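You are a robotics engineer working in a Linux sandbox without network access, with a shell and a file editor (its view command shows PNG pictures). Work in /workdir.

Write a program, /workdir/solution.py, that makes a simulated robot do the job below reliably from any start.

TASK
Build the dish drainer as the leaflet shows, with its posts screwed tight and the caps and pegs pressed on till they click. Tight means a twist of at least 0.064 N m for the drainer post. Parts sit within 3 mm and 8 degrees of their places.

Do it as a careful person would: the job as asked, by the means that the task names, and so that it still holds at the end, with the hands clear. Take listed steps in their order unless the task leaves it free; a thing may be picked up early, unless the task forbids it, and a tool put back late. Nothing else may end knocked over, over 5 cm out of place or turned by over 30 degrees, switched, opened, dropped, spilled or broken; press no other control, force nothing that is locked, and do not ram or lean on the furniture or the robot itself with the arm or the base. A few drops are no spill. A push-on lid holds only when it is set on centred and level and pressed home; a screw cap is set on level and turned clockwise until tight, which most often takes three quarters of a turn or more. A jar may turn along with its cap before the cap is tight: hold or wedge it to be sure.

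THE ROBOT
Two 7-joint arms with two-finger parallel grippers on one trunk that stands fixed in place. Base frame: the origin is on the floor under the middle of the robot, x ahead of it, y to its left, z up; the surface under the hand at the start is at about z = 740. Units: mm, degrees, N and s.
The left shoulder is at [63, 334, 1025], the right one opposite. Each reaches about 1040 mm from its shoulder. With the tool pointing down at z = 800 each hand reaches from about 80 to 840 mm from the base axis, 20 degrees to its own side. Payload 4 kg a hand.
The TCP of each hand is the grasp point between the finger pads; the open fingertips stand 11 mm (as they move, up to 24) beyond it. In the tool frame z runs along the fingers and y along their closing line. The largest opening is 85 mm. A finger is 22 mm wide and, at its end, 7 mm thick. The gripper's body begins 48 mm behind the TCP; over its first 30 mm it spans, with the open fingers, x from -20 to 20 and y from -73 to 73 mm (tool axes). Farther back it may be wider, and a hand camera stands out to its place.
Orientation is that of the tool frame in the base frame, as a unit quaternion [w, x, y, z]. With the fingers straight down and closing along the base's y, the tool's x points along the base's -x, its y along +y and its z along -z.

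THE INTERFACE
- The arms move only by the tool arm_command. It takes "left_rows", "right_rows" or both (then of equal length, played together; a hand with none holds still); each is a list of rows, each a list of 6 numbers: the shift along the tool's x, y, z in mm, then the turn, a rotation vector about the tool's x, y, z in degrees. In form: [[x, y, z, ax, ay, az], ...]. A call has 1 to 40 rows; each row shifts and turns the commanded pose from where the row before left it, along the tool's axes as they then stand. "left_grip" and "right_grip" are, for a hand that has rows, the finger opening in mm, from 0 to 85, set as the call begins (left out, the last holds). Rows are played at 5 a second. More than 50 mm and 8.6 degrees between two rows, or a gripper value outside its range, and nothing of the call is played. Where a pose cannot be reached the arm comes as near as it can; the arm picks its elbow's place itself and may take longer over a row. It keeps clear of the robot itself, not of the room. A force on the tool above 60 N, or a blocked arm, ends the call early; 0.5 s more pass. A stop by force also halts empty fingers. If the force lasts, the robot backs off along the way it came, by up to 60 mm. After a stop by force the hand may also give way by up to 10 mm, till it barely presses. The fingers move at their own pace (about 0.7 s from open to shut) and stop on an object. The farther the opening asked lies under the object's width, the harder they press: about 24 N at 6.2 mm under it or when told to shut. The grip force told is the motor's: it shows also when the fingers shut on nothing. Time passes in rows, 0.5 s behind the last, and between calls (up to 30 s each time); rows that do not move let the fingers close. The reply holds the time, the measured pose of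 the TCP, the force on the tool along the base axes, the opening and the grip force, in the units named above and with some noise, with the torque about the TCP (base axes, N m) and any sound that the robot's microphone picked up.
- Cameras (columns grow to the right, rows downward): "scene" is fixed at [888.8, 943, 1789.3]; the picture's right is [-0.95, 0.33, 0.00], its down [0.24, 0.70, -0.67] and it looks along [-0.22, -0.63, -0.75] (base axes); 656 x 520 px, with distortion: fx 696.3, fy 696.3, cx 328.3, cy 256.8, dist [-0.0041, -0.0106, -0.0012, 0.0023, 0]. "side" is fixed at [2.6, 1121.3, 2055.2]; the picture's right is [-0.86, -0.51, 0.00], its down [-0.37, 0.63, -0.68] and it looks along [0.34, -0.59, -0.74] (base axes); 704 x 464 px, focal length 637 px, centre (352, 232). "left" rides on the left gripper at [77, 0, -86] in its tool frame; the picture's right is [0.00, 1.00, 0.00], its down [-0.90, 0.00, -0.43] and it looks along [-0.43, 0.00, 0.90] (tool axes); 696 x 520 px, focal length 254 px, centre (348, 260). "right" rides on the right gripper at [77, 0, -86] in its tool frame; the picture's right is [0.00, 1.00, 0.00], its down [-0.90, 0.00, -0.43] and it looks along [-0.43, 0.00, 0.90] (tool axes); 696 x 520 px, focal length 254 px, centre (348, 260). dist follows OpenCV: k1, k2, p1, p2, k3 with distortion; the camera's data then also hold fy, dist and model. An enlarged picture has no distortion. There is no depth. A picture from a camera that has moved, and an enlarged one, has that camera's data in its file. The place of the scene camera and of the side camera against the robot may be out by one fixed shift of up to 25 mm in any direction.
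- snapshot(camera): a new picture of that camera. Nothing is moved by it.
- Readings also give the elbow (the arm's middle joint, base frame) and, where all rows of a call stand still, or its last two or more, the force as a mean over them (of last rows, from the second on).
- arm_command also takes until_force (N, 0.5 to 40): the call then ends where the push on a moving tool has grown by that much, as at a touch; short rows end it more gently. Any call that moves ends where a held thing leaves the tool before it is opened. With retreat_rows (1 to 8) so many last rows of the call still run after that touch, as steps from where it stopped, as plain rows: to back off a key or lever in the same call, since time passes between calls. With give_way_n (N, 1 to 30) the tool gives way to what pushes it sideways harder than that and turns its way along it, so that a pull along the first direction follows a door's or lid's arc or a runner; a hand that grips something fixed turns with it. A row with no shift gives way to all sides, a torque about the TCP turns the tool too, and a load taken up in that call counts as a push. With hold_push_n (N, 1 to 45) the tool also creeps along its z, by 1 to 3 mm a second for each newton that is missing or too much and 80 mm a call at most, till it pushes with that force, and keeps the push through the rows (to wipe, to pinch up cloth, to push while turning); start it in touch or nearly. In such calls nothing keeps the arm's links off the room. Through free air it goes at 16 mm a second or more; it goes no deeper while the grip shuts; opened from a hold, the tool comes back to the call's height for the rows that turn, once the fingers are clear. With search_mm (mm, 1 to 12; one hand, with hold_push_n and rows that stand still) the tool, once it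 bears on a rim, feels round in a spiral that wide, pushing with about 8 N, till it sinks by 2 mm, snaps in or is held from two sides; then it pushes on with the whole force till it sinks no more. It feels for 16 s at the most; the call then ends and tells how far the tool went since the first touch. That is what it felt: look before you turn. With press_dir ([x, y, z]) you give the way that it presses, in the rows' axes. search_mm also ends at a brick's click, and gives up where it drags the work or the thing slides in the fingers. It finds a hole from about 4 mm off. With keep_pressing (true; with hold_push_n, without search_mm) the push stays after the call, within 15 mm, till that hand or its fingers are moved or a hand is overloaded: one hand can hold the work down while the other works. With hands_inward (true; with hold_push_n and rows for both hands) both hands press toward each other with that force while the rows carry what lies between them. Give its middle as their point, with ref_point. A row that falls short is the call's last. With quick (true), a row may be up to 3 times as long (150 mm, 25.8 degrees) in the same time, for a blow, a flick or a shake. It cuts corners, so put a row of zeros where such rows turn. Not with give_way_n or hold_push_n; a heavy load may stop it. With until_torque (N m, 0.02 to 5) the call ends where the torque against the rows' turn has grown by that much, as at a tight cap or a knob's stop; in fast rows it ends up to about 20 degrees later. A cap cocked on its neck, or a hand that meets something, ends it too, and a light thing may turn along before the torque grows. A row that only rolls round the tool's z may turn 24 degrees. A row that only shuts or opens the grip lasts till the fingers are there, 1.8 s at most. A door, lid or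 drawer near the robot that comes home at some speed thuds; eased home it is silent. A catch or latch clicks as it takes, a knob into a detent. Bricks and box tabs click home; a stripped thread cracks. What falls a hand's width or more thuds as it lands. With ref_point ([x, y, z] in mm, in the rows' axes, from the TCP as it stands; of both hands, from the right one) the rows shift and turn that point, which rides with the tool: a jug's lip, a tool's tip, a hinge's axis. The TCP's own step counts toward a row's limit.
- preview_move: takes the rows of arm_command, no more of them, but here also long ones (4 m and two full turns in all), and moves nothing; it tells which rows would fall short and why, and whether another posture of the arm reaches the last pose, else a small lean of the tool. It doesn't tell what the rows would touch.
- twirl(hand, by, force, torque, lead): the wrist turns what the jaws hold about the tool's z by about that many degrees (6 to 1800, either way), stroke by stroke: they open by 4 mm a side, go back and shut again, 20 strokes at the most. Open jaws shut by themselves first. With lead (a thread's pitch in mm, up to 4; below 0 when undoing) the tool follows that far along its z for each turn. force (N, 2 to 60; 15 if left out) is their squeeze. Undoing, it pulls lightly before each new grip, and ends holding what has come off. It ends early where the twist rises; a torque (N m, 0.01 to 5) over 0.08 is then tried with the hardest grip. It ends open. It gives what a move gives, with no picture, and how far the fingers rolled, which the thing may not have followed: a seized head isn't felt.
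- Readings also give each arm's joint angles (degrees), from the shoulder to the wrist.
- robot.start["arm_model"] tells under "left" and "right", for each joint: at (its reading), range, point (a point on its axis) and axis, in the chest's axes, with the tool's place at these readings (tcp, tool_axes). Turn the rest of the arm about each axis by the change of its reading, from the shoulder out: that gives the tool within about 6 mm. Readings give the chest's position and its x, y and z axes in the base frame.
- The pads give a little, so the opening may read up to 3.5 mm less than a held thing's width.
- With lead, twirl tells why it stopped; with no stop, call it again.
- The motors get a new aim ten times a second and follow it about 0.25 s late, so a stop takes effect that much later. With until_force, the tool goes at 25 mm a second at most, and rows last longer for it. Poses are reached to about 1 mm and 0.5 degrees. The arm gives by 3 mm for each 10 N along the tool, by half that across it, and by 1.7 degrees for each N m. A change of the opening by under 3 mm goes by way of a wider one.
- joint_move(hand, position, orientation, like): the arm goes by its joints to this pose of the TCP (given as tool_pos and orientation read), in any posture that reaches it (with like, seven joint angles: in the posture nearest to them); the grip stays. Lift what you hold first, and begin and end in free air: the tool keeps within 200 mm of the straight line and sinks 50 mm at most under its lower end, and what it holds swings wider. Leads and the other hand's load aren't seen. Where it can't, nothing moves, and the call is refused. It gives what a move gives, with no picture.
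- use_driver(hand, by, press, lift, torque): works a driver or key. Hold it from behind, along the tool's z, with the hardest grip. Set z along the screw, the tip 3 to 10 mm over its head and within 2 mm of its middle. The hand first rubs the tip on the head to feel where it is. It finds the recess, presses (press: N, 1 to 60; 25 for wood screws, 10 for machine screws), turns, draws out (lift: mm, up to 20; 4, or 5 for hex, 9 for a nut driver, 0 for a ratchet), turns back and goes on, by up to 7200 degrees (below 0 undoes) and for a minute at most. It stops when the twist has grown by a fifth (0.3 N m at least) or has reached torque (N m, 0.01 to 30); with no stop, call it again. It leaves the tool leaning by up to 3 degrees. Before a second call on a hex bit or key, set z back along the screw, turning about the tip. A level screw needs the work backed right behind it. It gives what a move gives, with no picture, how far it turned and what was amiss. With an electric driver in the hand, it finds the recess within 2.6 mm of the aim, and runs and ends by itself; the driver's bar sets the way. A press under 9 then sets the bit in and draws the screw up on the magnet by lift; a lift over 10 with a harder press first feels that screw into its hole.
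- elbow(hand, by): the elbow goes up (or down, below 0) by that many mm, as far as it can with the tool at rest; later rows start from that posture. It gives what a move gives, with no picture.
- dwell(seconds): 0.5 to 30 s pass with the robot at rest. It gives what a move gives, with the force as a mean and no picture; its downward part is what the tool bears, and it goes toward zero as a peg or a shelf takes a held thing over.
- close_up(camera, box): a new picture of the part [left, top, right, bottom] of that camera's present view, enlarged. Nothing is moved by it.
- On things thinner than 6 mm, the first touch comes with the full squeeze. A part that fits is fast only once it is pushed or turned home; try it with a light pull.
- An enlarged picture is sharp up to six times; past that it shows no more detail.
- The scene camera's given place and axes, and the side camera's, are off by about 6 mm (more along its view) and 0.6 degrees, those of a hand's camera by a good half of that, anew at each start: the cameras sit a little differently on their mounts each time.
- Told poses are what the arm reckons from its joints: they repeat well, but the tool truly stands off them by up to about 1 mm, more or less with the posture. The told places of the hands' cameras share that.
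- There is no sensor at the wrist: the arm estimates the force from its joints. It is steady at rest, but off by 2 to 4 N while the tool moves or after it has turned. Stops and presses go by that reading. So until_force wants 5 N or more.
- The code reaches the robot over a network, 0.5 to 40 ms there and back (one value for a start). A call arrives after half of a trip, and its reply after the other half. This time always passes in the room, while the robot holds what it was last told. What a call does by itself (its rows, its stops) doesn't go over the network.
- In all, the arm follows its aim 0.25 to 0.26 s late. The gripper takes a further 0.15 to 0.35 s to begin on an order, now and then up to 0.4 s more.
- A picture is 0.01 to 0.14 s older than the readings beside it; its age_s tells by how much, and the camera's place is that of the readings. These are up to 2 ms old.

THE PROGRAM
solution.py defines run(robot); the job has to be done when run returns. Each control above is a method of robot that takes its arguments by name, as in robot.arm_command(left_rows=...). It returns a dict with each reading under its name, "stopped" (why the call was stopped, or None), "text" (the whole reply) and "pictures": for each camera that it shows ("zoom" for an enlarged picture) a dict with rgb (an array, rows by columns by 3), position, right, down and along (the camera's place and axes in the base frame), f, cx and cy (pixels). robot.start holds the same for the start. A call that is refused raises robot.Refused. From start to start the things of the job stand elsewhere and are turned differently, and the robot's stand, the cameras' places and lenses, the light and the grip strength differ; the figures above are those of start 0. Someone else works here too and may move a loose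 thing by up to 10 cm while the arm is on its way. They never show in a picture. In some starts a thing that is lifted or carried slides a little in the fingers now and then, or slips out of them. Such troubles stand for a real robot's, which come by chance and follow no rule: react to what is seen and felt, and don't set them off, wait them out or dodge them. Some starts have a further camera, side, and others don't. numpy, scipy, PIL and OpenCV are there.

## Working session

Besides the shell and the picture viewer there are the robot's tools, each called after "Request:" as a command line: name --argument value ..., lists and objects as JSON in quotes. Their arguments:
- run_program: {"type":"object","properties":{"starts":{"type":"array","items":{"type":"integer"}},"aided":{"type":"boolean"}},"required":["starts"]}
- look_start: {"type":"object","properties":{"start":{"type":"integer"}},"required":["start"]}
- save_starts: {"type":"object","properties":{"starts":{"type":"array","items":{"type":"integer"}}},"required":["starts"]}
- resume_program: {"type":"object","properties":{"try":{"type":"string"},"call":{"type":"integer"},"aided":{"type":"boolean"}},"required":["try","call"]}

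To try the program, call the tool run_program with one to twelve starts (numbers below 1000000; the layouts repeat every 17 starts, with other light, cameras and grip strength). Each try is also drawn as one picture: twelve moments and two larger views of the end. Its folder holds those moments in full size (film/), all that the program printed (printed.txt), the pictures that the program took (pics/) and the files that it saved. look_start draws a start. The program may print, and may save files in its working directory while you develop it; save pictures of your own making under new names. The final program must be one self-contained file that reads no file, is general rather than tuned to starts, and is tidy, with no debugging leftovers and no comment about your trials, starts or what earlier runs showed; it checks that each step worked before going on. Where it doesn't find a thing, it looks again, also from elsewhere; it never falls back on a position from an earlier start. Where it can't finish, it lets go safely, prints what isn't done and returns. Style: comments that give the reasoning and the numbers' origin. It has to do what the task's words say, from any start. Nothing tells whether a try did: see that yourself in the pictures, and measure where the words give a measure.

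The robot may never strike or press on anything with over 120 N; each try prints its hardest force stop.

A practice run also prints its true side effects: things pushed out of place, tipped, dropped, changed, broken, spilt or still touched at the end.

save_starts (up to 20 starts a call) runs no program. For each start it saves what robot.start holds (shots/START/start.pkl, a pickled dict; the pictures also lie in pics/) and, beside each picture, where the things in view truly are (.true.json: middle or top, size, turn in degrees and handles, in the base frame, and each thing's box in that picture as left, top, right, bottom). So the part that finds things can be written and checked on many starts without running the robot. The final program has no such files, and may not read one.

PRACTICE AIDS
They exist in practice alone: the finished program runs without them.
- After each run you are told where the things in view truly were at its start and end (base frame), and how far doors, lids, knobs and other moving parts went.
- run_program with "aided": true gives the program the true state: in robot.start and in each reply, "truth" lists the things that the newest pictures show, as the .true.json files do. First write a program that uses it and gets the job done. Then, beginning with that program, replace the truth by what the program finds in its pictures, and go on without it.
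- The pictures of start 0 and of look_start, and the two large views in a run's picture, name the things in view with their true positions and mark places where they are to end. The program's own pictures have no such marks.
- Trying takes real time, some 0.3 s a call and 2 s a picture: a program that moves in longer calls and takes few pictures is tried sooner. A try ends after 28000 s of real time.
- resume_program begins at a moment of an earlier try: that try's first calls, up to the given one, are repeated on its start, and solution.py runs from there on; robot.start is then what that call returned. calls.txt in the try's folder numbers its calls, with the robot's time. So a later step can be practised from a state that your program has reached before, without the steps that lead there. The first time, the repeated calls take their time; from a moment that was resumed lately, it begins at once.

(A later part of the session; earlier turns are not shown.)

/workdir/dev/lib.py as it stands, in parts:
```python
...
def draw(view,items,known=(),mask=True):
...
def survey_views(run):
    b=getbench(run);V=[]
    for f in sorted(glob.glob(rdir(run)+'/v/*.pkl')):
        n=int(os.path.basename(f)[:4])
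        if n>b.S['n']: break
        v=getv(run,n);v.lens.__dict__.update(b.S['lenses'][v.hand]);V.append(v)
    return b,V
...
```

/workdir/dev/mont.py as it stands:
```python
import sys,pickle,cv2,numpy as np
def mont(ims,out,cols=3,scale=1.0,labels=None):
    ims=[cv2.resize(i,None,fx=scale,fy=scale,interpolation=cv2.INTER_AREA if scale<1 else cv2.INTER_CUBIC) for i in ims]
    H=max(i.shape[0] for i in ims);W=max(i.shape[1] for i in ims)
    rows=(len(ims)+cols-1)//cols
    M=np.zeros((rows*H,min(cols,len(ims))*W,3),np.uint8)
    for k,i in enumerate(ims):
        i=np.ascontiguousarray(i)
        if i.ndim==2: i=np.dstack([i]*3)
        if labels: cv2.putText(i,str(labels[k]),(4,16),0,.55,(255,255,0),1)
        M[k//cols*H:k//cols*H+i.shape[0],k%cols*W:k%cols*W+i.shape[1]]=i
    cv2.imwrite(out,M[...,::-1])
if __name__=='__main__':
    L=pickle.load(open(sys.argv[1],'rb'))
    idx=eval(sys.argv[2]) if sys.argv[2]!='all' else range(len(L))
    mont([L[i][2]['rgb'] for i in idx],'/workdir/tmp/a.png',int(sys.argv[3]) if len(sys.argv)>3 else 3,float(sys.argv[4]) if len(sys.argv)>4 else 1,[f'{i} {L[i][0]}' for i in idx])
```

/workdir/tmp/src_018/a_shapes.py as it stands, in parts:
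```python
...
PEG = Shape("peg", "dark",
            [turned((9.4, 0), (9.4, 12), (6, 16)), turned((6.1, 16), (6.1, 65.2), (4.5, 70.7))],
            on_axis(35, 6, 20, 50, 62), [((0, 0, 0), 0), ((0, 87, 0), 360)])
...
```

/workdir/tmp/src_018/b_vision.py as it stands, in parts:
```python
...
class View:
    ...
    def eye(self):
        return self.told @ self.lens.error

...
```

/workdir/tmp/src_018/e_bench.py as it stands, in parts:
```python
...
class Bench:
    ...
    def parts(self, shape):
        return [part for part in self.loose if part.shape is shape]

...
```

Request:
run_program --starts '[12,13,15,1,6,34,37,38,41,44,45,48]'

```text
start 12: the program ran to its end; ended at 2079 s after 1385 calls; force stops 0; side effects: none; picture: runs/018_start12/film.png
truly, at the start (base frame, mm): drainer base middle [497.0, 39.0, 753.0], turned -91.0 degrees; plate hoop middle [455.0, 424.0, 789.0], turned -90.0 degrees; plate hoop middle [455.0, 382.0, 789.0], turned -90.0 degrees; plate hoop middle [455.0, 340.0, 789.0], turned -90.0 degrees; plate hoop middle [455.0, 298.0, 789.0], turned -90.0 degrees; plate hoop middle [455.0, 256.0, 789.0], turned -90.0 degrees; drainer shelf middle [460.0, -267.0, 767.0], turned -94.0 degrees; cutlery cup middle [730.0, -417.0, 783.0], turned 88.0 degrees; drainer post middle [575.0, 423.0, 812.0], turned -90.0 degrees; ball cap middle [692.0, 290.0, 751.0], turned 103.0 degrees; drainer post middle [575.0, 368.0, 812.0], turned -90.0 degrees; ball cap middle [540.0, 389.0, 759.0], turned 79.0 degrees; drainer post middle [575.0, 313.0, 812.0], turned -90.0 degrees; ball cap middle [325.0, 516.0, 751.0], turned -39.0 degrees; drainer post middle [575.0, 258.0, 812.0], turned -90.0 degrees; ball cap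 middle [292.0, 419.0, 751.0], turned -113.0 degrees
truly, at the end (base frame, mm): drainer base middle [495.0, 38.0, 753.0], turned -91.0 degrees; plate hoop middle [496.0, 52.0, 793.0], turned -92.0 degrees; plate hoop middle [497.0, 82.0, 793.0], turned -91.0 degrees; plate hoop middle [498.0, 113.0, 793.0], turned -91.0 degrees; plate hoop middle [498.0, 144.0, 793.0], turned -91.0 degrees; plate hoop middle [499.0, 175.0, 793.0], turned -92.0 degrees; drainer shelf middle [493.0, -52.0, 879.0], turned -91.0 degrees; cutlery cup middle [730.0, -417.0, 783.0], turned 88.0 degrees; drainer post middle [582.0, -4.0, 822.0], turned -135.0 degrees; ball cap middle [404.0, -98.0, 883.0], turned 70.0 degrees; drainer post middle [407.0, 0.0, 822.0], turned -141.0 degrees; ball cap middle [580.0, -102.0, 883.0], turned 51.0 degrees; drainer post middle [580.0, -102.0, 822.0], turned -117.0 degrees; ball cap middle [582.0, -4.0, 883.0], turned -70.0 degrees; drainer post middle [404.0, -98.0, 822.0], turned -128.0 degrees; ball cap middle [407.0, 0.0, 883.0], turned 127.0 degrees
Setback: no peg was found.
Setback: no peg was found.
Setback: no peg was found.
Setback: no peg was found.
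Setback: no peg was found.
Setback: no peg was found.
Not done: peg 2, cup 1, making sure of the clicks.
end t 2079 real 3237 calls 1385

start 13: the program ran to its end; ended at 2132 s after 1351 calls; force stops 0; side effects: none; picture: runs/018_start13/film.png
truly, at the start (base frame, mm): drainer base middle [500.0, -24.0, 753.0], turned -89.0 degrees; plate hoop middle [505.0, 374.0, 789.0], turned -90.0 degrees; plate hoop middle [505.0, 332.0, 789.0], turned -90.0 degrees; plate hoop middle [505.0, 290.0, 789.0], turned -90.0 degrees; plate hoop middle [505.0, 248.0, 789.0], turned -90.0 degrees; plate hoop middle [505.0, 206.0, 789.0], turned -90.0 degrees; drainer shelf middle [494.0, -283.0, 767.0], turned -94.0 degrees; cutlery cup middle [465.0, -480.0, 786.0], turned 59.0 degrees; drainer post middle [625.0, 372.0, 812.0], turned -90.0 degrees; ball cap middle [370.0, 213.0, 759.0], turned 102.0 degrees; drainer post middle [625.0, 317.0, 812.0], turned -90.0 degrees; ball cap middle [548.0, 479.0, 751.0], turned -67.0 degrees; drainer post middle [625.0, 262.0, 812.0], turned -90.0 degrees; ball cap middle [331.0, 99.0, 751.0], turned -35.0 degrees; drainer post middle [625.0, 207.0, 812.0], turned -90.0 degrees; ball cap middle [356.0, -21.0, 751.0], turned -40.0 degrees
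truly, at the end (base frame, mm): drainer base middle [499.0, -27.0, 753.0], turned -88.0 degrees; plate hoop middle [499.0, -15.0, 793.0], turned -88.0 degrees; plate hoop middle [498.0, 16.0, 793.0], turned -88.0 degrees; plate hoop middle [497.0, 49.0, 793.0], turned -88.0 degrees; plate hoop middle [496.0, 80.0, 793.0], turned -88.0 degrees; plate hoop middle [495.0, 111.0, 793.0], turned -88.0 degrees; drainer shelf middle [501.0, -116.0, 879.0], turned -88.0 degrees; cutlery cup middle [465.0, -480.0, 786.0], turned 59.0 degrees; drainer post middle [588.0, -64.0, 822.0], turned -126.0 degrees; ball cap middle [412.0, -69.0, 883.0], turned 90.0 degrees; drainer post middle [412.0, -69.0, 822.0], turned -127.0 degrees; ball cap middle [588.0, -64.0, 883.0], turned -125.0 degrees; drainer post middle [591.0, -162.0, 822.0], turned -128.0 degrees; ball cap middle [591.0, -162.0, 883.0], turned -79.0 degrees; drainer post middle [415.0, -167.0, 822.0], turned -125.0 degrees; ball cap middle [415.0, -167.0, 883.0], turned -51.0 degrees
Setback: no peg was found.
Setback: no peg was found.
Setback: no peg was found.
Setback: no peg was found.
Setback: no peg was found.
Setback: no peg was found.
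Not done: peg 2, cup 1, making sure of the clicks.
end t 2132 real 3414 calls 1351

start 15: the program ran to its end; ended at 1152 s after 777 calls; force stops 0; side effects: none; picture: runs/018_start15/film.png
truly, at the start (base frame, mm): drainer base middle [537.0, 40.0, 753.0], turned -89.0 degrees; plate hoop middle [505.0, 424.0, 789.0], turned -90.0 degrees; plate hoop middle [505.0, 382.0, 789.0], turned -90.0 degrees; plate hoop middle [505.0, 340.0, 789.0], turned -90.0 degrees; plate hoop middle [505.0, 298.0, 789.0], turned -90.0 degrees; plate hoop middle [505.0, 256.0, 789.0], turned -90.0 degrees; drainer shelf middle [464.0, -240.0, 766.0], turned -81.0 degrees; cutlery cup middle [401.0, -440.0, 783.0], turned -134.0 degrees; drainer post middle [625.0, 422.0, 812.0], turned -90.0 degrees; ball cap middle [344.0, 408.0, 751.0], turned 28.0 degrees; drainer post middle [625.0, 367.0, 812.0], turned -90.0 degrees; ball cap middle [350.0, 187.0, 751.0], turned -153.0 degrees; drainer post middle [625.0, 312.0, 812.0], turned -90.0 degrees; ball cap middle [786.0, 361.0, 751.0], turned 112.0 degrees; drainer post middle [625.0, 257.0, 812.0], turned -90.0 degrees; ball cap middle [540.0, 494.0, 751.0], turned 56.0 degrees
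truly, at the end (base frame, mm): drainer base middle [538.0, 39.0, 753.0], turned -89.0 degrees; plate hoop middle [537.0, 53.0, 793.0], turned -89.0 degrees; plate hoop middle [536.0, 86.0, 793.0], turned -89.0 degrees; plate hoop middle [536.0, 115.0, 793.0], turned -89.0 degrees; plate hoop middle [535.0, 146.0, 793.0], turned -89.0 degrees; plate hoop middle [534.0, 176.0, 793.0], turned -89.0 degrees; drainer shelf middle [540.0, -49.0, 879.0], turned -89.0 degrees; cutlery cup middle [540.0, -50.0, 853.0], turned -85.0 degrees; drainer post middle [626.0, 1.0, 822.0], turned -121.0 degrees; ball cap middle [450.0, -3.0, 883.0], turned 32.0 degrees; drainer post middle [450.0, -3.0, 822.0], turned -135.0 degrees; ball cap middle [453.0, -101.0, 883.0], turned -160.0 degrees; drainer post middle [629.0, -97.0, 822.0], turned -125.0 degrees; ball cap middle [629.0, -97.0, 883.0], turned 58.0 degrees; drainer post middle [453.0, -101.0, 822.0], turned -136.0 degrees; ball cap middle [626.0, 1.0, 883.0], turned 13.0 degrees
The dish drainer is built.
end t 1152 real 2014 calls 777

start 1: the program ran to its end; ended at 2037 s after 1330 calls; force stops 0; side effects: none; picture: runs/018_start1/film.png
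truly, at the start (base frame, mm): drainer base middle [516.0, -131.0, 753.0], turned -90.0 degrees; plate hoop middle [528.0, 267.0, 789.0], turned -89.0 degrees; plate hoop middle [528.0, 225.0, 789.0], turned -89.0 degrees; plate hoop middle [529.0, 183.0, 789.0], turned -89.0 degrees; plate hoop middle [529.0, 141.0, 789.0], turned -89.0 degrees; plate hoop middle [530.0, 99.0, 789.0], turned -89.0 degrees; drainer shelf middle [490.0, -389.0, 767.0], turned -89.0 degrees; cutlery cup middle [699.0, -485.0, 783.0], turned -131.0 degrees; drainer post middle [648.0, 267.0, 812.0], turned -89.0 degrees; ball cap middle [410.0, 361.0, 751.0], turned 170.0 degrees; drainer post middle [648.0, 212.0, 812.0], turned -89.0 degrees; ball cap middle [489.0, 332.0, 751.0], turned -102.0 degrees; drainer post middle [649.0, 158.0, 812.0], turned -89.0 degrees; ball cap middle [373.0, -162.0, 751.0], turned -19.0 degrees; drainer post middle [650.0, 103.0, 812.0], turned -89.0 degrees; ball cap middle [593.0, 386.0, 751.0], turned 101.0 degrees
truly, at the end (base frame, mm): drainer base middle [515.0, -134.0, 753.0], turned -91.0 degrees; plate hoop middle [516.0, -122.0, 793.0], turned -91.0 degrees; plate hoop middle [516.0, -89.0, 793.0], turned -91.0 degrees; plate hoop middle [517.0, -58.0, 793.0], turned -91.0 degrees; plate hoop middle [517.0, -27.0, 793.0], turned -91.0 degrees; plate hoop middle [518.0, 2.0, 793.0], turned -91.0 degrees; drainer shelf middle [514.0, -223.0, 879.0], turned -91.0 degrees; cutlery cup middle [699.0, -485.0, 783.0], turned -131.0 degrees; drainer post middle [602.0, -175.0, 822.0], turned -126.0 degrees; ball cap middle [426.0, -172.0, 883.0], turned 124.0 degrees; drainer post middle [426.0, -172.0, 822.0], turned -124.0 degrees;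 ball cap middle [600.0, -273.0, 883.0], turned -172.0 degrees; drainer post middle [600.0, -273.0, 822.0], turned -131.0 degrees; ball cap middle [424.0, -270.0, 883.0], turned -54.0 degrees; drainer post middle [424.0, -270.0, 822.0], turned -118.0 degrees; ball cap middle [602.0, -175.0, 883.0], turned 42.0 degrees
Setback: no peg was found.
Setback: no peg was found.
Setback: no peg was found.
Setback: no peg was found.
Setback: no peg was found.
Setback: no peg was found.
Not done: peg 2, cup 1, making sure of the clicks.
end t 2037 real 3244 calls 1330

start 6: the program ran to its end; ended at 1464 s after 992 calls; force stops 0; side effects: none; picture: runs/018_start6/film.png
truly, at the start (base frame, mm): drainer base middle [439.0, 19.0, 753.0], turned -91.0 degrees; plate hoop middle [405.0, 424.0, 789.0], turned -90.0 degrees; plate hoop middle [405.0, 382.0, 789.0], turned -90.0 degrees; plate hoop middle [405.0, 340.0, 789.0], turned -90.0 degrees; plate hoop middle [405.0, 298.0, 789.0], turned -90.0 degrees; plate hoop middle [405.0, 256.0, 789.0], turned -90.0 degrees; drainer shelf middle [415.0, -230.0, 767.0], turned -90.0 degrees; cutlery cup middle [261.0, -384.0, 783.0], turned 178.0 degrees; drainer post middle [525.0, 422.0, 812.0], turned -90.0 degrees; ball cap middle [341.0, 478.0, 749.0], turned -10.0 degrees; drainer post middle [525.0, 367.0, 812.0], turned -90.0 degrees; ball cap middle [232.0, 324.0, 751.0], turned 83.0 degrees; drainer post middle [525.0, 312.0, 812.0], turned -90.0 degrees; ball cap middle [579.0, 423.0, 751.0], turned 90.0 degrees; drainer post middle [525.0, 257.0, 812.0], turned -90.0 degrees; ball cap middle [454.0, 541.0, 751.0], turned -100.0 degrees
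truly, at the end (base frame, mm): drainer base middle [439.0, 20.0, 753.0], turned -91.0 degrees; plate hoop middle [440.0, 34.0, 793.0], turned -91.0 degrees; plate hoop middle [441.0, 65.0, 793.0], turned -91.0 degrees; plate hoop middle [441.0, 96.0, 793.0], turned -91.0 degrees; plate hoop middle [442.0, 127.0, 793.0], turned -91.0 degrees; plate hoop middle [443.0, 158.0, 793.0], turned -91.0 degrees; drainer shelf middle [437.0, -70.0, 879.0], turned -91.0 degrees; cutlery cup middle [438.0, -70.0, 853.0], turned 176.0 degrees; drainer post middle [351.0, -18.0, 822.0], turned -145.0 degrees; ball cap middle [351.0, -18.0, 883.0], turned -46.0 degrees; drainer post middle [525.0, -120.0, 822.0], turned -133.0 degrees; ball cap middle [349.0, -116.0, 883.0], turned 79.0 degrees; drainer post middle [349.0, -116.0, 822.0], turned -135.0 degrees; ball cap middle [525.0, -120.0, 883.0], turned -60.0 degrees; drainer post middle [527.0, -22.0, 822.0], turned -98.0 degrees; ball cap middle [527.0, -22.0, 883.0], turned 86.0 degrees
Setback: the left hand stopped in row 18 (left hand): the held thing left the tool; the commanded pose is now the measured one.
Setback: the fingers can't get at the post.
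Setback: the post is not where it was.
The dish drainer is built.
end t 1464 real 2496 calls 992

start 34: the program ran to its end; ended at 2182 s after 1412 calls; force stops 0; side effects: none; picture: runs/018_start34/film.png
truly, at the start (base frame, mm): drainer base middle [604.0, 0.0, 753.0], turned -11.0 degrees; plate hoop middle [605.0, 424.0, 789.0], turned -90.0 degrees; plate hoop middle [605.0, 382.0, 789.0], turned -90.0 degrees; plate hoop middle [605.0, 340.0, 789.0], turned -90.0 degrees; plate hoop middle [605.0, 298.0, 789.0], turned -90.0 degrees; plate hoop middle [605.0, 256.0, 789.0], turned -90.0 degrees; drainer shelf middle [780.0, -267.0, 757.0], turned -85.0 degrees; cutlery cup middle [406.0, -243.0, 783.0], turned 153.0 degrees; drainer post middle [725.0, 423.0, 812.0], turned -90.0 degrees; ball cap middle [437.0, 241.0, 751.0], turned 39.0 degrees; drainer post middle [725.0, 368.0, 812.0], turned -90.0 degrees; ball cap middle [640.0, 500.0, 751.0], turned -53.0 degrees; drainer post middle [725.0, 313.0, 812.0], turned -90.0 degrees; ball cap middle [466.0, 450.0, 759.0], turned 72.0 degrees; drainer post middle [725.0, 258.0, 812.0], turned -90.0 degrees; ball cap middle [638.0, 223.0, 759.0], turned -147.0 degrees
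truly, at the end (base frame, mm): drainer base middle [601.0, -2.0, 753.0], turned -12.0 degrees; plate hoop middle [466.0, 28.0, 793.0], turned 168.0 degrees; plate hoop middle [497.0, 21.0, 793.0], turned 168.0 degrees; plate hoop middle [527.0, 14.0, 793.0], turned 168.0 degrees; plate hoop middle [557.0, 8.0, 793.0], turned 168.0 degrees; plate hoop middle [588.0, 2.0, 793.0], turned 168.0 degrees; drainer shelf middle [688.0, -20.0, 879.0], turned -12.0 degrees; cutlery cup middle [688.0, -19.0, 853.0], turned 173.0 degrees; drainer post middle [659.0, 76.0, 822.0], turned -113.0 degrees; ball cap middle [755.0, 56.0, 883.0], turned -79.0 degrees; drainer post middle [622.0, -96.0, 822.0], turned -124.0 degrees; ball cap middle [659.0, 76.0, 883.0], turned -88.0 degrees; drainer post middle [755.0, 56.0, 822.0], turned -110.0 degrees; ball cap middle [622.0, -96.0, 883.0], turned -57.0 degrees; drainer post middle [718.0, -116.0, 822.0], turned -76.0 degrees; ball cap middle [718.0, -116.0, 883.0], turned -169.0 degrees
Setback: no peg was found.
Setback: no peg was found.
Setback: no peg was found.
Setback: no peg was found.
Setback: no peg was found.
The dish drainer is built.
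end t 2182 real 3373 calls 1412

start 37: the program ran to its end; ended at 1136 s after 751 calls; force stops 0; side effects: none; picture: runs/018_start37/film.png
truly, at the start (base frame, mm): drainer base middle [424.0, -56.0, 753.0], turned -90.0 degrees; plate hoop middle [405.0, 324.0, 789.0], turned -90.0 degrees; plate hoop middle [405.0, 282.0, 789.0], turned -90.0 degrees; plate hoop middle [405.0, 240.0, 789.0], turned -90.0 degrees; plate hoop middle [405.0, 198.0, 789.0], turned -90.0 degrees; plate hoop middle [405.0, 156.0, 789.0], turned -90.0 degrees; drainer shelf middle [429.0, -345.0, 767.0], turned 100.0 degrees; cutlery cup middle [542.0, -563.0, 783.0], turned -175.0 degrees; drainer post middle [525.0, 323.0, 812.0], turned -90.0 degrees; ball cap middle [236.0, 360.0, 751.0], turned -113.0 degrees; drainer post middle [525.0, 268.0, 812.0], turned -90.0 degrees; ball cap middle [362.0, 357.0, 759.0], turned 75.0 degrees; drainer post middle [525.0, 213.0, 812.0], turned -90.0 degrees; ball cap middle [492.0, 208.0, 759.0], turned -145.0 degrees; drainer post middle [525.0, 158.0, 812.0], turned -90.0 degrees; ball cap middle [395.0, 458.0, 751.0], turned 94.0 degrees
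truly, at the end (base frame, mm): drainer base middle [423.0, -56.0, 753.0], turned -90.0 degrees; plate hoop middle [423.0, -45.0, 793.0], turned -90.0 degrees; plate hoop middle [423.0, -11.0, 793.0], turned -90.0 degrees; plate hoop middle [423.0, 19.0, 793.0], turned -90.0 degrees; plate hoop middle [423.0, 50.0, 793.0], turned -90.0 degrees; plate hoop middle [422.0, 81.0, 793.0], turned -90.0 degrees; drainer shelf middle [425.0, -145.0, 879.0], turned 90.0 degrees; cutlery cup middle [424.0, -144.0, 853.0], turned -120.0 degrees; drainer post middle [512.0, -96.0, 822.0], turned -130.0 degrees; ball cap middle [336.0, -97.0, 883.0], turned 136.0 degrees; drainer post middle [336.0, -97.0, 822.0], turned -141.0 degrees; ball cap middle [512.0, -194.0, 883.0], turned 40.0 degrees; drainer post middle [512.0, -194.0, 822.0], turned -122.0 degrees; ball cap middle [336.0, -195.0, 883.0], turned 163.0 degrees; drainer post middle [336.0, -195.0, 822.0], turned -123.0 degrees; ball cap middle [512.0, -96.0, 883.0], turned 33.0 degrees
The dish drainer is built.
end t 1136 real 2075 calls 751

start 38: the program ran to its end; ended at 2093 s after 1343 calls; force stops 0; side effects: none; picture: runs/018_start38/film.png
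truly, at the start (base frame, mm): drainer base middle [397.0, -60.0, 753.0], turned 18.0 degrees; plate hoop middle [405.0, 324.0, 789.0], turned -90.0 degrees; plate hoop middle [405.0, 282.0, 789.0], turned -90.0 degrees; plate hoop middle [405.0, 240.0, 789.0], turned -90.0 degrees; plate hoop middle [405.0, 198.0, 789.0], turned -90.0 degrees; plate hoop middle [405.0, 156.0, 789.0], turned -90.0 degrees; drainer shelf middle [387.0, -345.0, 767.0], turned -103.0 degrees; cutlery cup middle [528.0, -487.0, 791.0], turned 126.0 degrees; drainer post middle [525.0, 323.0, 812.0], turned -90.0 degrees; ball cap middle [576.0, 270.0, 751.0], turned 122.0 degrees; drainer post middle [525.0, 268.0, 812.0], turned -90.0 degrees; ball cap middle [329.0, 396.0, 751.0], turned -76.0 degrees; drainer post middle [525.0, 213.0, 812.0], turned -90.0 degrees; ball cap middle [244.0, 107.0, 749.0], turned -37.0 degrees; drainer post middle [525.0, 158.0, 812.0], turned -90.0 degrees; ball cap middle [312.0, 195.0, 759.0], turned 152.0 degrees
truly, at the end (base frame, mm): drainer base middle [398.0, -58.0, 753.0], turned 18.0 degrees; plate hoop middle [353.0, -73.0, 793.0], turned -162.0 degrees; plate hoop middle [326.0, -83.0, 793.0], turned -161.0 degrees; plate hoop middle [299.0, -91.0, 793.0], turned -162.0 degrees; plate hoop middle [267.0, -102.0, 793.0], turned -162.0 degrees; plate hoop middle [385.0, -63.0, 793.0], turned -162.0 degrees; drainer shelf middle [483.0, -30.0, 879.0], turned 19.0 degrees; cutlery cup middle [528.0, -487.0, 791.0], turned 126.0 degrees; drainer post middle [408.0, 38.0, 822.0], turned -132.0 degrees; ball cap middle [557.0, -98.0, 883.0], turned -179.0 degrees; drainer post middle [464.0, -129.0, 822.0], turned -134.0 degrees; ball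 cap middle [408.0, 38.0, 883.0], turned -110.0 degrees; drainer post middle [501.0, 69.0, 822.0], turned -106.0 degrees; ball cap middle [464.0, -129.0, 883.0], turned -101.0 degrees; drainer post middle [557.0, -98.0, 822.0], turned -99.0 degrees; ball cap middle [501.0, 69.0, 883.0], turned 135.0 degrees
Setback: the left hand stopped in row 8 (left hand): the held thing left the tool; the commanded pose is now the measured one.
Setback: the hoop is not in the fingers.
Setback: the hoop is not home in its seat.
Setback: no peg was found.
Setback: no peg was found.
Setback: no peg was found.
Setback: no peg was found.
Setback: no peg was found.
Setback: no peg was found.
Not done: peg 2, cup 1, making sure of the clicks.
end t 2093 real 3397 calls 1343

start 41: the program ran to its end; ended at 1135 s after 774 calls; force stops 0; side effects: none; picture: runs/018_start41/film.png
truly, at the start (base frame, mm): drainer base middle [402.0, 106.0, 753.0], turned -178.0 degrees; plate hoop middle [405.0, 474.0, 789.0], turned -90.0 degrees; plate hoop middle [405.0, 432.0, 789.0], turned -90.0 degrees; plate hoop middle [405.0, 390.0, 789.0], turned -90.0 degrees; plate hoop middle [405.0, 348.0, 789.0], turned -90.0 degrees; plate hoop middle [405.0, 306.0, 789.0], turned -90.0 degrees; drainer shelf middle [411.0, -123.0, 763.0], turned 90.0 degrees; cutlery cup middle [344.0, -386.0, 783.0], turned 110.0 degrees; drainer post middle [525.0, 473.0, 812.0], turned -90.0 degrees; ball cap middle [568.0, 530.0, 749.0], turned -20.0 degrees; drainer post middle [525.0, 418.0, 812.0], turned -90.0 degrees; ball cap middle [631.0, 524.0, 751.0], turned -5.0 degrees; drainer post middle [525.0, 363.0, 812.0], turned -90.0 degrees; ball cap middle [428.0, 249.0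, 751.0], turned -167.0 degrees; drainer post middle [525.0, 308.0, 812.0], turned -90.0 degrees; ball cap middle [315.0, 574.0, 751.0], turned 25.0 degrees
truly, at the end (base frame, mm): drainer base middle [402.0, 105.0, 753.0], turned -178.0 degrees; plate hoop middle [416.0, 106.0, 793.0], turned -178.0 degrees; plate hoop middle [447.0, 107.0, 793.0], turned -178.0 degrees; plate hoop middle [478.0, 108.0, 793.0], turned -178.0 degrees; plate hoop middle [509.0, 109.0, 793.0], turned -178.0 degrees; plate hoop middle [542.0, 110.0, 793.0], turned -178.0 degrees; drainer shelf middle [313.0, 102.0, 879.0], turned -178.0 degrees; cutlery cup middle [313.0, 102.0, 853.0], turned 177.0 degrees; drainer post middle [261.0, 188.0, 822.0], turned -129.0 degrees; ball cap middle [267.0, 12.0, 883.0], turned 32.0 degrees; drainer post middle [267.0, 12.0, 822.0], turned -154.0 degrees; ball cap middle [261.0, 188.0, 883.0], turned -55.0 degrees; drainer post middle [359.0, 192.0, 822.0], turned -111.0 degrees; ball cap middle [365.0, 16.0, 883.0], turned 163.0 degrees; drainer post middle [365.0, 16.0, 822.0], turned -135.0 degrees; ball cap middle [359.0, 192.0, 883.0], turned -36.0 degrees
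The dish drainer is built.
end t 1135 real 1988 calls 774

start 44: the program ran to its end; ended at 1097 s after 721 calls; force stops 0; side effects: none; picture: runs/018_start44/film.png
truly, at the start (base frame, mm): drainer base middle [614.0, -124.0, 753.0], turned -86.0 degrees; plate hoop middle [555.0, 274.0, 789.0], turned -90.0 degrees; plate hoop middle [555.0, 232.0, 789.0], turned -90.0 degrees; plate hoop middle [555.0, 190.0, 789.0], turned -90.0 degrees; plate hoop middle [555.0, 148.0, 789.0], turned -90.0 degrees; plate hoop middle [555.0, 106.0, 789.0], turned -90.0 degrees; drainer shelf middle [681.0, -541.0, 759.0], turned -23.0 degrees; cutlery cup middle [402.0, -411.0, 783.0], turned 75.0 degrees; drainer post middle [675.0, 272.0, 812.0], turned -90.0 degrees; ball cap middle [565.0, 395.0, 751.0], turned 129.0 degrees; drainer post middle [675.0, 217.0, 812.0], turned -90.0 degrees; ball cap middle [660.0, 404.0, 751.0], turned 143.0 degrees; drainer post middle [675.0, 162.0, 812.0], turned -90.0 degrees; ball cap middle [441.0, -2.0, 751.0], turned 142.0 degrees; drainer post middle [675.0, 107.0, 812.0], turned -90.0 degrees; ball cap middle [708.0, 162.0, 759.0], turned -72.0 degrees
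truly, at the end (base frame, mm): drainer base middle [615.0, -127.0, 753.0], turned -86.0 degrees; plate hoop middle [614.0, -111.0, 793.0], turned -86.0 degrees; plate hoop middle [612.0, -82.0, 793.0], turned -86.0 degrees; plate hoop middle [609.0, -51.0, 793.0], turned -86.0 degrees; plate hoop middle [607.0, -20.0, 793.0], turned -86.0 degrees; plate hoop middle [605.0, 8.0, 793.0], turned -86.0 degrees; drainer shelf middle [681.0, -541.0, 759.0], turned -23.0 degrees; cutlery cup middle [402.0, -411.0, 783.0], turned 75.0 degrees; drainer post middle [530.0, -174.0, 822.0], turned -132.0 degrees; ball cap middle [565.0, 395.0, 751.0], turned 129.0 degrees; drainer post middle [714.0, -258.0, 822.0], turned -106.0 degrees; ball cap middle [660.0, 404.0, 751.0], turned 143.0 degrees; drainer post middle [739.0, -160.0, 747.0], turned -175.0 degrees; ball cap middle [441.0, -2.0, 751.0], turned 142.0 degrees; drainer post middle [538.0, -271.0, 822.0], turned -135.0 degrees; ball cap middle [708.0, 162.0, 759.0], turned -72.0 degrees
Setback: the right hand stopped in row 18 (right hand): the held thing left the tool; the commanded pose is now the measured one.
Setback: the post did not stay as it was set down.
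Setback: the fingers can't get at the post.
Setback: the fingers can't get at the post.
Setback: the post did not stay as it was set down.
Setback: the fingers can't get at the post.
Setback: the post did not stay as it was set down.
Setback: the post did not stay as it was set down.
Setback: the fingers can't get at the post.
Setback: the fingers can't get at the post.
Not done: post 4, shelf 1, cap 1, cap 2, cap 3, cap 4, peg 1, peg 2, cup 1, making sure of the clicks.
end t 1097 real 1802 calls 721

start 45: the program ran to its end; ended at 1208 s after 808 calls; force stops 0; side effects: none; picture: runs/018_start45/film.png
truly, at the start (base frame, mm): drainer base middle [524.0, -18.0, 753.0], turned -93.0 degrees; plate hoop middle [505.0, 374.0, 789.0], turned -90.0 degrees; plate hoop middle [505.0, 332.0, 789.0], turned -90.0 degrees; plate hoop middle [505.0, 290.0, 789.0], turned -90.0 degrees; plate hoop middle [505.0, 248.0, 789.0], turned -90.0 degrees; plate hoop middle [505.0, 206.0, 789.0], turned -90.0 degrees; drainer shelf middle [490.0, -287.0, 767.0], turned -85.0 degrees; cutlery cup middle [762.0, -353.0, 783.0], turned -12.0 degrees; drainer post middle [625.0, 373.0, 812.0], turned -90.0 degrees; ball cap middle [330.0, 98.0, 751.0], turned 135.0 degrees; drainer post middle [625.0, 318.0, 812.0], turned -90.0 degrees; ball cap middle [582.0, 194.0, 759.0], turned 176.0 degrees; drainer post middle [625.0, 263.0, 812.0], turned -90.0 degrees; ball cap middle [386.0, 352.0, 759.0], turned 146.0 degrees; drainer post middle [625.0, 208.0, 812.0], turned -90.0 degrees; ball cap middle [371.0, -61.0, 751.0], turned 92.0 degrees
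truly, at the end (base frame, mm): drainer base middle [526.0, -18.0, 753.0], turned -93.0 degrees; plate hoop middle [526.0, -4.0, 793.0], turned -93.0 degrees; plate hoop middle [528.0, 27.0, 793.0], turned -93.0 degrees; plate hoop middle [529.0, 58.0, 793.0], turned -93.0 degrees; plate hoop middle [531.0, 89.0, 793.0], turned -93.0 degrees; plate hoop middle [532.0, 120.0, 793.0], turned -93.0 degrees; drainer shelf middle [521.0, -107.0, 879.0], turned -93.0 degrees; cutlery cup middle [522.0, -107.0, 853.0], turned 4.0 degrees; drainer post middle [612.0, -62.0, 822.0], turned -115.0 degrees; ball cap middle [436.0, -54.0, 883.0], turned 59.0 degrees; drainer post middle [436.0, -54.0, 822.0], turned -125.0 degrees; ball cap middle [607.0, -160.0, 883.0], turned 6.0 degrees; drainer post middle [607.0, -160.0, 822.0], turned -108.0 degrees; ball cap middle [431.0, -151.0, 883.0], turned 166.0 degrees; drainer post middle [431.0, -151.0, 822.0], turned -121.0 degrees; ball cap middle [612.0, -62.0, 883.0], turned 84.0 degrees
Setback: the left hand stopped in row 5 (left hand): the held thing left the tool; the commanded pose is now the measured one.
The dish drainer is built.
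end t 1208 real 2119 calls 808

start 48: the program ran to its end; ended at 1214 s after 811 calls; force stops 0; side effects: none; picture: runs/018_start48/film.png
truly, at the start (base frame, mm): drainer base middle [498.0, -119.0, 753.0], turned -92.0 degrees; plate hoop middle [455.0, 274.0, 789.0], turned -90.0 degrees; plate hoop middle [455.0, 232.0, 789.0], turned -90.0 degrees; plate hoop middle [455.0, 190.0, 789.0], turned -90.0 degrees; plate hoop middle [455.0, 148.0, 789.0], turned -90.0 degrees; plate hoop middle [455.0, 106.0, 789.0], turned -90.0 degrees; drainer shelf middle [600.0, -467.0, 760.0], turned -158.0 degrees; cutlery cup middle [348.0, -640.0, 783.0], turned -115.0 degrees; drainer post middle [575.0, 272.0, 812.0], turned -90.0 degrees; ball cap middle [424.0, 71.0, 759.0], turned 111.0 degrees; drainer post middle [575.0, 217.0, 812.0], turned -90.0 degrees; ball cap middle [611.0, 229.0, 759.0], turned 86.0 degrees; drainer post middle [575.0, 162.0, 812.0], turned -90.0 degrees; ball cap middle [532.0, 262.0, 759.0], turned 129.0 degrees; drainer post middle [575.0, 107.0, 812.0], turned -90.0 degrees; ball cap middle [639.0, 180.0, 749.0], turned 179.0 degrees
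truly, at the end (base frame, mm): drainer base middle [499.0, -118.0, 753.0], turned -91.0 degrees; plate hoop middle [500.0, -104.0, 793.0], turned -91.0 degrees; plate hoop middle [501.0, -73.0, 793.0], turned -91.0 degrees; plate hoop middle [501.0, -42.0, 793.0], turned -91.0 degrees; plate hoop middle [502.0, -11.0, 793.0], turned -91.0 degrees; plate hoop middle [503.0, 20.0, 793.0], turned -91.0 degrees; drainer shelf middle [497.0, -206.0, 879.0], turned -91.0 degrees; cutlery cup middle [497.0, -206.0, 853.0], turned -52.0 degrees; drainer post middle [587.0, -160.0, 822.0], turned -122.0 degrees; ball cap middle [408.0, -254.0, 883.0], turned 114.0 degrees; drainer post middle [411.0, -156.0, 822.0], turned -126.0 degrees; ball cap middle [411.0, -156.0, 883.0], turned 25.0 degrees; drainer post middle [584.0, -258.0, 822.0], turned -123.0 degrees; ball cap middle [587.0, -160.0, 883.0], turned 86.0 degrees; drainer post middle [408.0, -254.0, 822.0], turned -139.0 degrees; ball cap middle [584.0, -258.0, 883.0], turned 73.0 degrees
The dish drainer is built.
end t 1214 real 2145 calls 811
```

```bash
cd /workdir; for s in 12 13 1 38 34; do echo "=== $s"; grep -n "peg" runs/018_start$s/log.txt | grep -v "look_at_held\|> sits" | cut -c1-230 | head -24; done
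```

```text
=== 12
126:  90  119.2   find peg False [12, 15, 23, 28] 12s a0.67 n22 c[ 939.3 -666.8  777.3] lean 0 | a0.61 n18 c[ 952.2 -673.   782.4] lean 0
144:      peg [ 939.3 -666.8  777.3] lean 0 
145:      peg [ 952.2 -673.   782.4] lean 0 
953: 686 1022.6 ==== install peg 14 real 1808
960: 692 1029.3   fit#164 examine peg [689, 692] a0.20 n10 c [ 939.9 -675.2  781. ] lean 1.0 d [ 0.6 -8.4  3.7] [-0.8 -0.2 -0.2]
961: 692 1029.3   find peg True [689, 692] 1s 
962: 692 1029.3   > examine False peg c[ 939.3 -666.8  777.3] lean 0 yaw 0 
973: 702 1040.8   find peg True [696, 699, 702] 2s 
1002: 730 1076.1   find peg True [707, 710, 715, 722] 5s a0.74 n44 c[ 632.2 -248.   774.6] lean 2 | a0.47 n56 c[484.8 287.7 763. ] lean 89 | a0.43 n54 c[484.7 314.9 760.8] lean 93 | a0.53 n31 c[474.9 -82.5 798.9] lean 92 | a0.49 n
1009: 736 1086.7   fit#165 examine peg [733, 736] a0.94 n93 c [ 632.1 -248.3  776.7] lean 0.9 d [-0.1 -0.3  2.1] [ 1.3  1.4 -0.3]
1010: 736 1086.7   fit#166 at_rest peg [733, 736] a0.93 n87 c [ 632.4 -248.   775.5] lean 0.1 d [0.4 0.3 0.1] [ 0.1  0.1 -0.6]
1011: 736 1086.7   > examine True peg c[ 632.4 -248.   775.5] lean 0 yaw 80 
1017: 739 1090.2   fit#167 take peg [739] a0.96 n66 c [ 632.2 -247.3  775.5] lean 0.2 d [-0.2  0.6  0.1] [-0.2 -0.2  0. ]
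1046: 764 1125.6 ==== install peg 15 real 1952
1055: 772 1135.5   fit#171 examine peg [768, 772] a0.35 n40 c [ 955.3 -676.5  777.8] lean 4.6 d [ 3.1 -3.4 -4.5] [ 0.9  4.3 -1.3]
1056: 772 1135.5   find peg True [768, 772] 1s 
1057: 772 1135.5   > examine False peg c[ 952.2 -673.   782.4] lean 0 yaw -0 
1069: 783 1146.1   find peg True [776, 779, 783] 3s 
1097: 810 1180.4   find peg True [787, 790, 795, 802] 8s a0.45 n56 c[484.3 318.9 761.1] lean 85 | a0.43 n56 c[485.  295.2 761.2] lean 86
1104: 816 1193.6   fit#172 examine peg [813, 816] a0.32 n56 c [484.8 323.9 760.3] lean 90.0 d [ 0.5  5.  -0.8] [-5.2  0.1  2.6]
1105: 816 1193.6   find peg True [813, 816] 2s 
1106: 816 1193.6   > examine False peg c[484.3 318.9 761.1] lean 85 yaw 83 
1113: 822 1200.9   fit#173 examine peg [819, 822] a0.32 n54 c [484.8 296.8 760.2] lean 89.9 d [-0.1  1.6 -1. ] [-3.9  0.2 -0. ]
1114: 822 1200.9   find peg True [819, 822] 3s 
=== 13
110:  74   96.7   find peg False [3, 6, 11, 15] 28s a0.82 n129 c[ 319.4 -200.6  776.1] lean 0 | a0.57 n15 c[ 987.1 -712.2  785.6] lean 1
128:      peg [ 319.4 -200.6  776.1] lean 0 
129:      peg [ 987.1 -712.2  785.6] lean 1 
939: 670  996.6 ==== install peg 14 real 1875
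946: 676 1002.0   fit#166 examine peg [673, 676] a0.96 n87 c [ 319.7 -200.4  775.8] lean 0.6 d [ 0.2  0.1 -0.3] [-0.5  0.7 -1.2]
947: 676 1002.0   fit#167 at_rest peg [673, 676] a0.96 n87 c [ 319.8 -200.6  775.4] lean 0.1 d [ 0.1 -0.1  0.1] [-0.1  0.1 -0.5]
948: 676 1002.0   > examine True peg c[ 319.8 -200.6  775.4] lean 0 yaw -123 
954: 679 1005.5   fit#168 take peg [679] a0.99 n63 c [ 319.6 -200.7  775.4] lean 0.0 d [-0.3 -0.1  0. ] [ 0.1 -0.1 -0. ]
977: 698 1035.1 ==== install peg 15 real 1940
988: 708 1046.3   find peg True [702, 705, 708] 1s 
1016: 735 1079.7   find peg True [712, 715, 720, 727] 7s a0.55 n59 c[ 505.3 -162.5  883.9] lean 100 | a0.55 n56 c[ 470.4 -164.6  888.6] lean 83 | a0.53 n52 c[ 541.5 -159.9  875.9] lean 95 | a0.40 n53 c[535.4 293.4 759.8] lean 88 |
1023: 741 1090.9   fit#172 examine peg [738, 741] a0.47 n74 c [ 505.7 -160.6  876.1] lean 91.1 d [ 0.4  1.9 -7.8] [0.2 8.8 1.7]
1024: 741 1090.9   find peg True [738, 741] 3s a0.48 n78 c[ 519.1 -169.3  862.9] lean 91 | a0.48 n74 c[ 525.3 -160.   875.9] lean 91 | a0.47 n74 c[ 505.8 -160.6  876. ] lean 90 | a0.45 n72 c[ 492.  -161.1  886.5] lean 90 | a0.44 n
1025: 741 1090.9   > examine False peg c[ 505.3 -162.5  883.9] lean 100 yaw -4 
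1033: 748 1101.5   fit#173 examine peg [745, 748] a0.46 n72 c [ 473.3 -161.5  886.1] lean 90.0 d [ 2.9  3.1 -2.4] [-1.2  6.9  1.1]
1034: 748 1101.5   find peg True [745, 748] 3s a0.51 n74 c[ 511.5 -160.2  886.2] lean 91 | a0.47 n77 c[ 490.7 -160.9  886.1] lean 90 | a0.46 n66 c[ 487.6 -160.1  845. ] lean 85 | a0.44 n63 c[ 463.4 -161.7  874.3] lean 93 | a0.42 n
1035: 748 1101.5   > examine False peg c[ 470.4 -164.6  888.6] lean 83 yaw -54 
1042: 754 1109.1   fit#174 examine peg [751, 754] a0.46 n71 c [ 541.4 -159.4  876.8] lean 90.3 d [-0.1  0.5  0.9] [ 0.2 -5.  -1. ]
1043: 754 1109.1   find peg True [751, 754] 3s a0.52 n78 c[ 535.9 -159.7  849.8] lean 90 | a0.48 n75 c[ 540.4 -159.4  876.7] lean 90
1044: 754 1109.1   > examine False peg c[ 541.5 -159.9  875.9] lean 95 yaw -172 
1069: 778 1139.9   find peg True [757, 760, 763, 766] 10s a0.52 n99 c[507.3 -72.4 871.7] lean 88 | a0.42 n80 c[520.  -62.1 872.3] lean 91 | a0.41 n65 c[465.5 -55.9 875.1] lean 91 | a0.43 n55 c[425.6 120.6 756.4] lean 83 | a0.41 n5
1080: 788 1161.8   fit#175 examine peg [785, 788] a0.36 n60 c [510.5 -72.5 870. ] lean 87.1 d [ 3.2 -0.1 -1.7] [-0.9 -1.3  0.3]
1081: 788 1161.8   find peg True [785, 788] 3s a0.53 n73 c[492.2 -73.  884.5] lean 90 | a0.50 n63 c[472.8 -73.5 884.4] lean 90 | a0.45 n73 c[526.1 -71.9 884.5] lean 90 | a0.46 n68 c[496.  -72.9 869.9] lean 88 | a0.44 n68 c[510.4 -
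1082: 788 1161.8   > examine False peg c[507.3 -72.4 871.7] lean 88 yaw -71 
=== 1
110:  74   89.1   find peg False [3, 6, 11, 15] 28s a0.91 n121 c[ 321.2 -471.2  776. ] lean 0 | a0.66 n20 c[1034.6 -816.2  781.9] lean 2
128:      peg [ 321.2 -471.2  776. ] lean 0 
129:      peg [1034.6 -816.2  781.9] lean 2 
958: 676 1007.5 ==== install peg 14 real 1862
965: 682 1012.5   fit#179 examine peg [679, 682] a0.98 n88 c [ 320.8 -470.7  775.7] lean 0.3 d [-0.4  0.5 -0.4] [-0.3 -0.1  0.4]
966: 682 1012.5   fit#180 at_rest peg [679, 682] a0.99 n88 c [ 320.8 -470.8  775.4] lean 0.1 d [ 0.  -0.1  0.1] [-0.  -0.   0.6]
967: 682 1012.5   > examine True peg c[ 320.8 -470.8  775.4] lean 0 yaw -59 
973: 685 1015.8   fit#181 take peg [685] a0.89 n57 c [ 320.5 -470.9  775.5] lean 0.2 d [-0.3 -0.2  0. ] [-0.  -0.2  0. ]
996: 704 1046.7 ==== install peg 15 real 1925
997: 704 1046.7   > examine False peg c[1034.6 -816.2  781.9] lean 2 yaw 0 
1008: 714 1056.3   find peg True [708, 711, 714] 2s 
1034: 739 1088.4   find peg True [718, 721, 726, 731] 7s a0.59 n59 c[559.7 128.8 759.3] lean 94 | a0.57 n54 c[559.8 241.9 753.9] lean 90 | a0.56 n54 c[559.4 156.7 758.7] lean 88 | a0.53 n51 c[559.2 190.8 757.9] lean 89 | a0.53 n50
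1045: 749 1106.1   fit#185 examine peg [746, 749] a0.31 n54 c [559.6 130.3 761.1] lean 90.3 d [-0.   1.6  1.8] [3.3 0.8 2.3]
1046: 749 1106.1   find peg True [746, 749] 2s 
1047: 749 1106.1   > examine False peg c[559.7 128.8 759.3] lean 94 yaw -115 
1054: 755 1113.8   fit#186 examine peg [752, 755] a0.31 n55 c [558.  242.3 760.4] lean 90.1 d [-1.8  0.4  6.5] [-0.4 -0.5  2.4]
1055: 755 1113.8   find peg True [752, 755] 2s 
1056: 755 1113.8   > examine False peg c[559.8 241.9 753.9] lean 90 yaw 5 
1063: 761 1123.0   fit#187 examine peg [758, 761] a0.26 n46 c [559.2 153.  758.2] lean 82.7 d [-0.2 -3.7 -0.4] [-4.9  0.5 -1. ]
1064: 761 1123.0   find peg True [758, 761] 5s 
1065: 761 1123.0   > examine False peg c[559.4 156.7 758.7] lean 88 yaw -129 
1092: 787 1154.3   find peg True [765, 768, 771, 775] 9s a0.44 n66 c[468.1 163.5 762.6] lean 89 | a0.42 n63 c[558.6 135.3 761.9] lean 91 | a0.43 n55 c[467.4  31.7 752.3] lean 87 | a0.42 n58 c[468.6 137.1 762.7] lean 90
1112: 806 1205.8   fit#188 examine peg [797, 806] a0.30 n49 c [469.3 162.7 759.7] lean 90.2 d [ 1.2 -0.8 -2.9] [-0.9 -0.   0.5]
1113: 806 1205.8   find peg True [797, 806] 2s a0.40 n55 c[468.8 195.1 759.7] lean 91
=== 38
113:  77  105.5   find peg False [3, 6, 11, 15] 21s a0.50 n15 c[ 931.6 -764.   783.9] lean 1 | a0.43 n13 c[ 952.6 -778.9  775. ] lean 1
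131:      peg [ 931.6 -764.   783.9] lean 1 
132:      peg [ 952.6 -778.9  775. ] lean 1 
176:      peg [ 931.6 -764.   783.9] lean 1 
177:      peg [ 952.6 -778.9  775. ] lean 1 
1281: 879 1285.0 ==== install peg 14 real 2313
1289: 886 1293.9   fit#249 examine peg [883, 886] a0.16 n13 c [ 932.5 -762.2  784.8] lean 1.9 d [0.9 1.8 0.9] [-0.9 -1.2  0. ]
1290: 886 1293.9   find peg True [883, 886] 2s 
1291: 886 1293.9   > examine False peg c[ 931.6 -764.   783.9] lean 1 yaw 0 
1304: 898 1307.2   find peg True [890, 894, 898] 1s 
1332: 925 1342.9   find peg True [902, 905, 910, 917] 6s a0.71 n44 c[ 242.9 -351.2  775.9] lean 6 | a0.43 n21 c[184.1   9.5 759.8] lean 80
1339: 931 1354.6   fit#250 examine peg [928, 931] a0.81 n78 c [ 240.3 -350.3  774.7] lean 2.5 d [-2.5  0.9 -1.2] [-2.1 -3.1 -0.1]
1340: 931 1354.6   fit#251 at_rest peg [928, 931] a0.90 n86 c [ 239.4 -350.5  775.3] lean 0.1 d [-0.9 -0.2 -0.1] [-0.   0.  -0.2]
1341: 931 1354.6   > examine True peg c[ 239.4 -350.5  775.3] lean 0 yaw -165 
1348: 935 1359.3   fit#252 take peg [935] a0.98 n89 c [ 239.3 -350.3  775.3] lean 0.1 d [-0.1  0.3  0. ] [ 0.  -0.1 -0.1]
1375: 958 1394.4 ==== install peg 15 real 2483
1376: 958 1394.4   > examine False peg c[ 952.6 -778.9  775. ] lean 1 yaw 0 
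1387: 968 1409.2   find peg True [962, 965, 968] 1s 
1423:1003 1470.0   find peg True [974, 983, 988, 995] 6s 
1450:1029 1505.6   find peg True [1007, 1010, 1013, 1016] 9s 
1451:1029 1505.6 PRINT Setback: no peg was found.
1452:1029 1505.6 ==== install peg 15 real 2623
1484:1060 1566.8   find peg True [1034, 1037, 1042, 1052] 7s 
1510:1085 1602.2   find peg True [1063, 1066, 1069, 1072] 20s 
=== 34
137: 101  174.0   find peg False [14, 24, 38, 43] 4s a0.87 n123 c[ 460.3 -405.9  776.2] lean 0 | a0.55 n25 c[ 672.4 -269.2  787.5] lean 5
155:      peg [ 460.3 -405.9  776.2] lean 0 
156:      peg [ 672.4 -269.2  787.5] lean 5 
1018: 731 1151.7 ==== install peg 14 real 1908
1025: 737 1158.6   fit#184 examine peg [734, 737] a0.12 n10 c [ 673.  -269.   789.9] lean 5.4 d [0.6 0.2 2.5] [-3.6  2.1  0.1]
1026: 737 1158.6   find peg True [734, 737] 2s a0.45 n45 c[ 648.8 -229.4  755.1] lean 90 | a0.40 n50 c[ 648.8 -245.7  755.2] lean 90
1027: 737 1158.6   > examine False peg c[ 672.4 -269.2  787.5] lean 5 yaw 0 
1039: 748 1172.6   find peg True [741, 744, 748] 3s a0.40 n60 c[ 656.2 -212.3  742.5] lean 92
1046: 754 1182.1   fit#185 examine peg [751, 754] a0.33 n60 c [ 657.9 -213.8  743.5] lean 90.0 d [ 1.6 -1.5  1. ] [ 2.2 -0.4  1.3]
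1047: 754 1182.1   find peg True [751, 754] 2s 
1048: 754 1182.1   > examine False peg c[ 656.2 -212.3  742.5] lean 92 yaw -114 
1073: 778 1211.3   find peg True [758, 761, 766, 770] 9s a0.58 n76 c[544.  286.8 757.9] lean 90 | a0.57 n73 c[545.1 315.2 754. ] lean 78 | a0.52 n67 c[541.4 299.6 766.4] lean 94 | a0.51 n67 c[632.7 303.  760.2] lean 90
1080: 784 1224.5   fit#186 examine peg [781, 784] a0.33 n55 c [543.9 287.5 759.8] lean 90.0 d [-0.   0.7  1.8] [0.5 0.2 0.8]
1081: 784 1224.5   find peg True [781, 784] 2s 
1082: 784 1224.5   > examine False peg c[544.  286.8 757.9] lean 90 yaw -17 
1089: 790 1231.7   fit#187 examine peg [787, 790] a0.28 n47 c [543.9 315.  758.8] lean 85.9 d [-1.2 -0.3  4.8] [-7.6  0.5 -2.1]
1090: 790 1231.7   find peg True [787, 790] 3s 
1091: 790 1231.7   > examine False peg c[545.1 315.2 754. ] lean 78 yaw 88 
1098: 796 1239.7   fit#188 examine peg [793, 796] a0.33 n53 c [544.  297.9 759.5] lean 90.0 d [ 2.6 -1.7 -6.9] [3.7 0.5 2.5]
1099: 796 1239.7   find peg True [793, 796] 3s 
1100: 796 1239.7   > examine False peg c[541.4 299.6 766.4] lean 94 yaw -82 
1130: 825 1278.3   find peg True [804, 807, 810, 813] 8s a0.52 n79 c[ 558.8 -219.9  754.3] lean 92 | a0.53 n71 c[ 648.7 -238.3  753.2] lean 93 | a0.44 n65 c[ 558.7 -239.7  754.3] lean 91 | a0.43 n64 c[ 649.  -221.8  752.9] lean 89
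1137: 831 1292.8   fit#189 examine peg [828, 831] a0.32 n52 c [ 558.9 -221.2  754.1] lean 90.2 d [ 0.1 -1.2 -0.1] [ 1.8 -0.5  1.7]
1138: 831 1292.8   find peg True [828, 831] 2s 
```

```bash
cd /workdir && cat > dev/t53.py <<'EOF'
exec(open('/workdir/dev/lib.py').read())
run=sys.argv[1];b,V=survey_views(run)
ims=[];lab=[]
for v in V:
    if v.hand=='right':
        ims.append(draw(v,[(PEG,p.pose) for p in b.parts(PEG)],mask=False));lab.append('%d %s'%(v.n,v.eye[:3,3].round()))
mont(ims,'/workdir/tmp/a.png',4,.7,lab)
EOF
python3 dev/t53.py 018_start12
```

```text
(no output)
```

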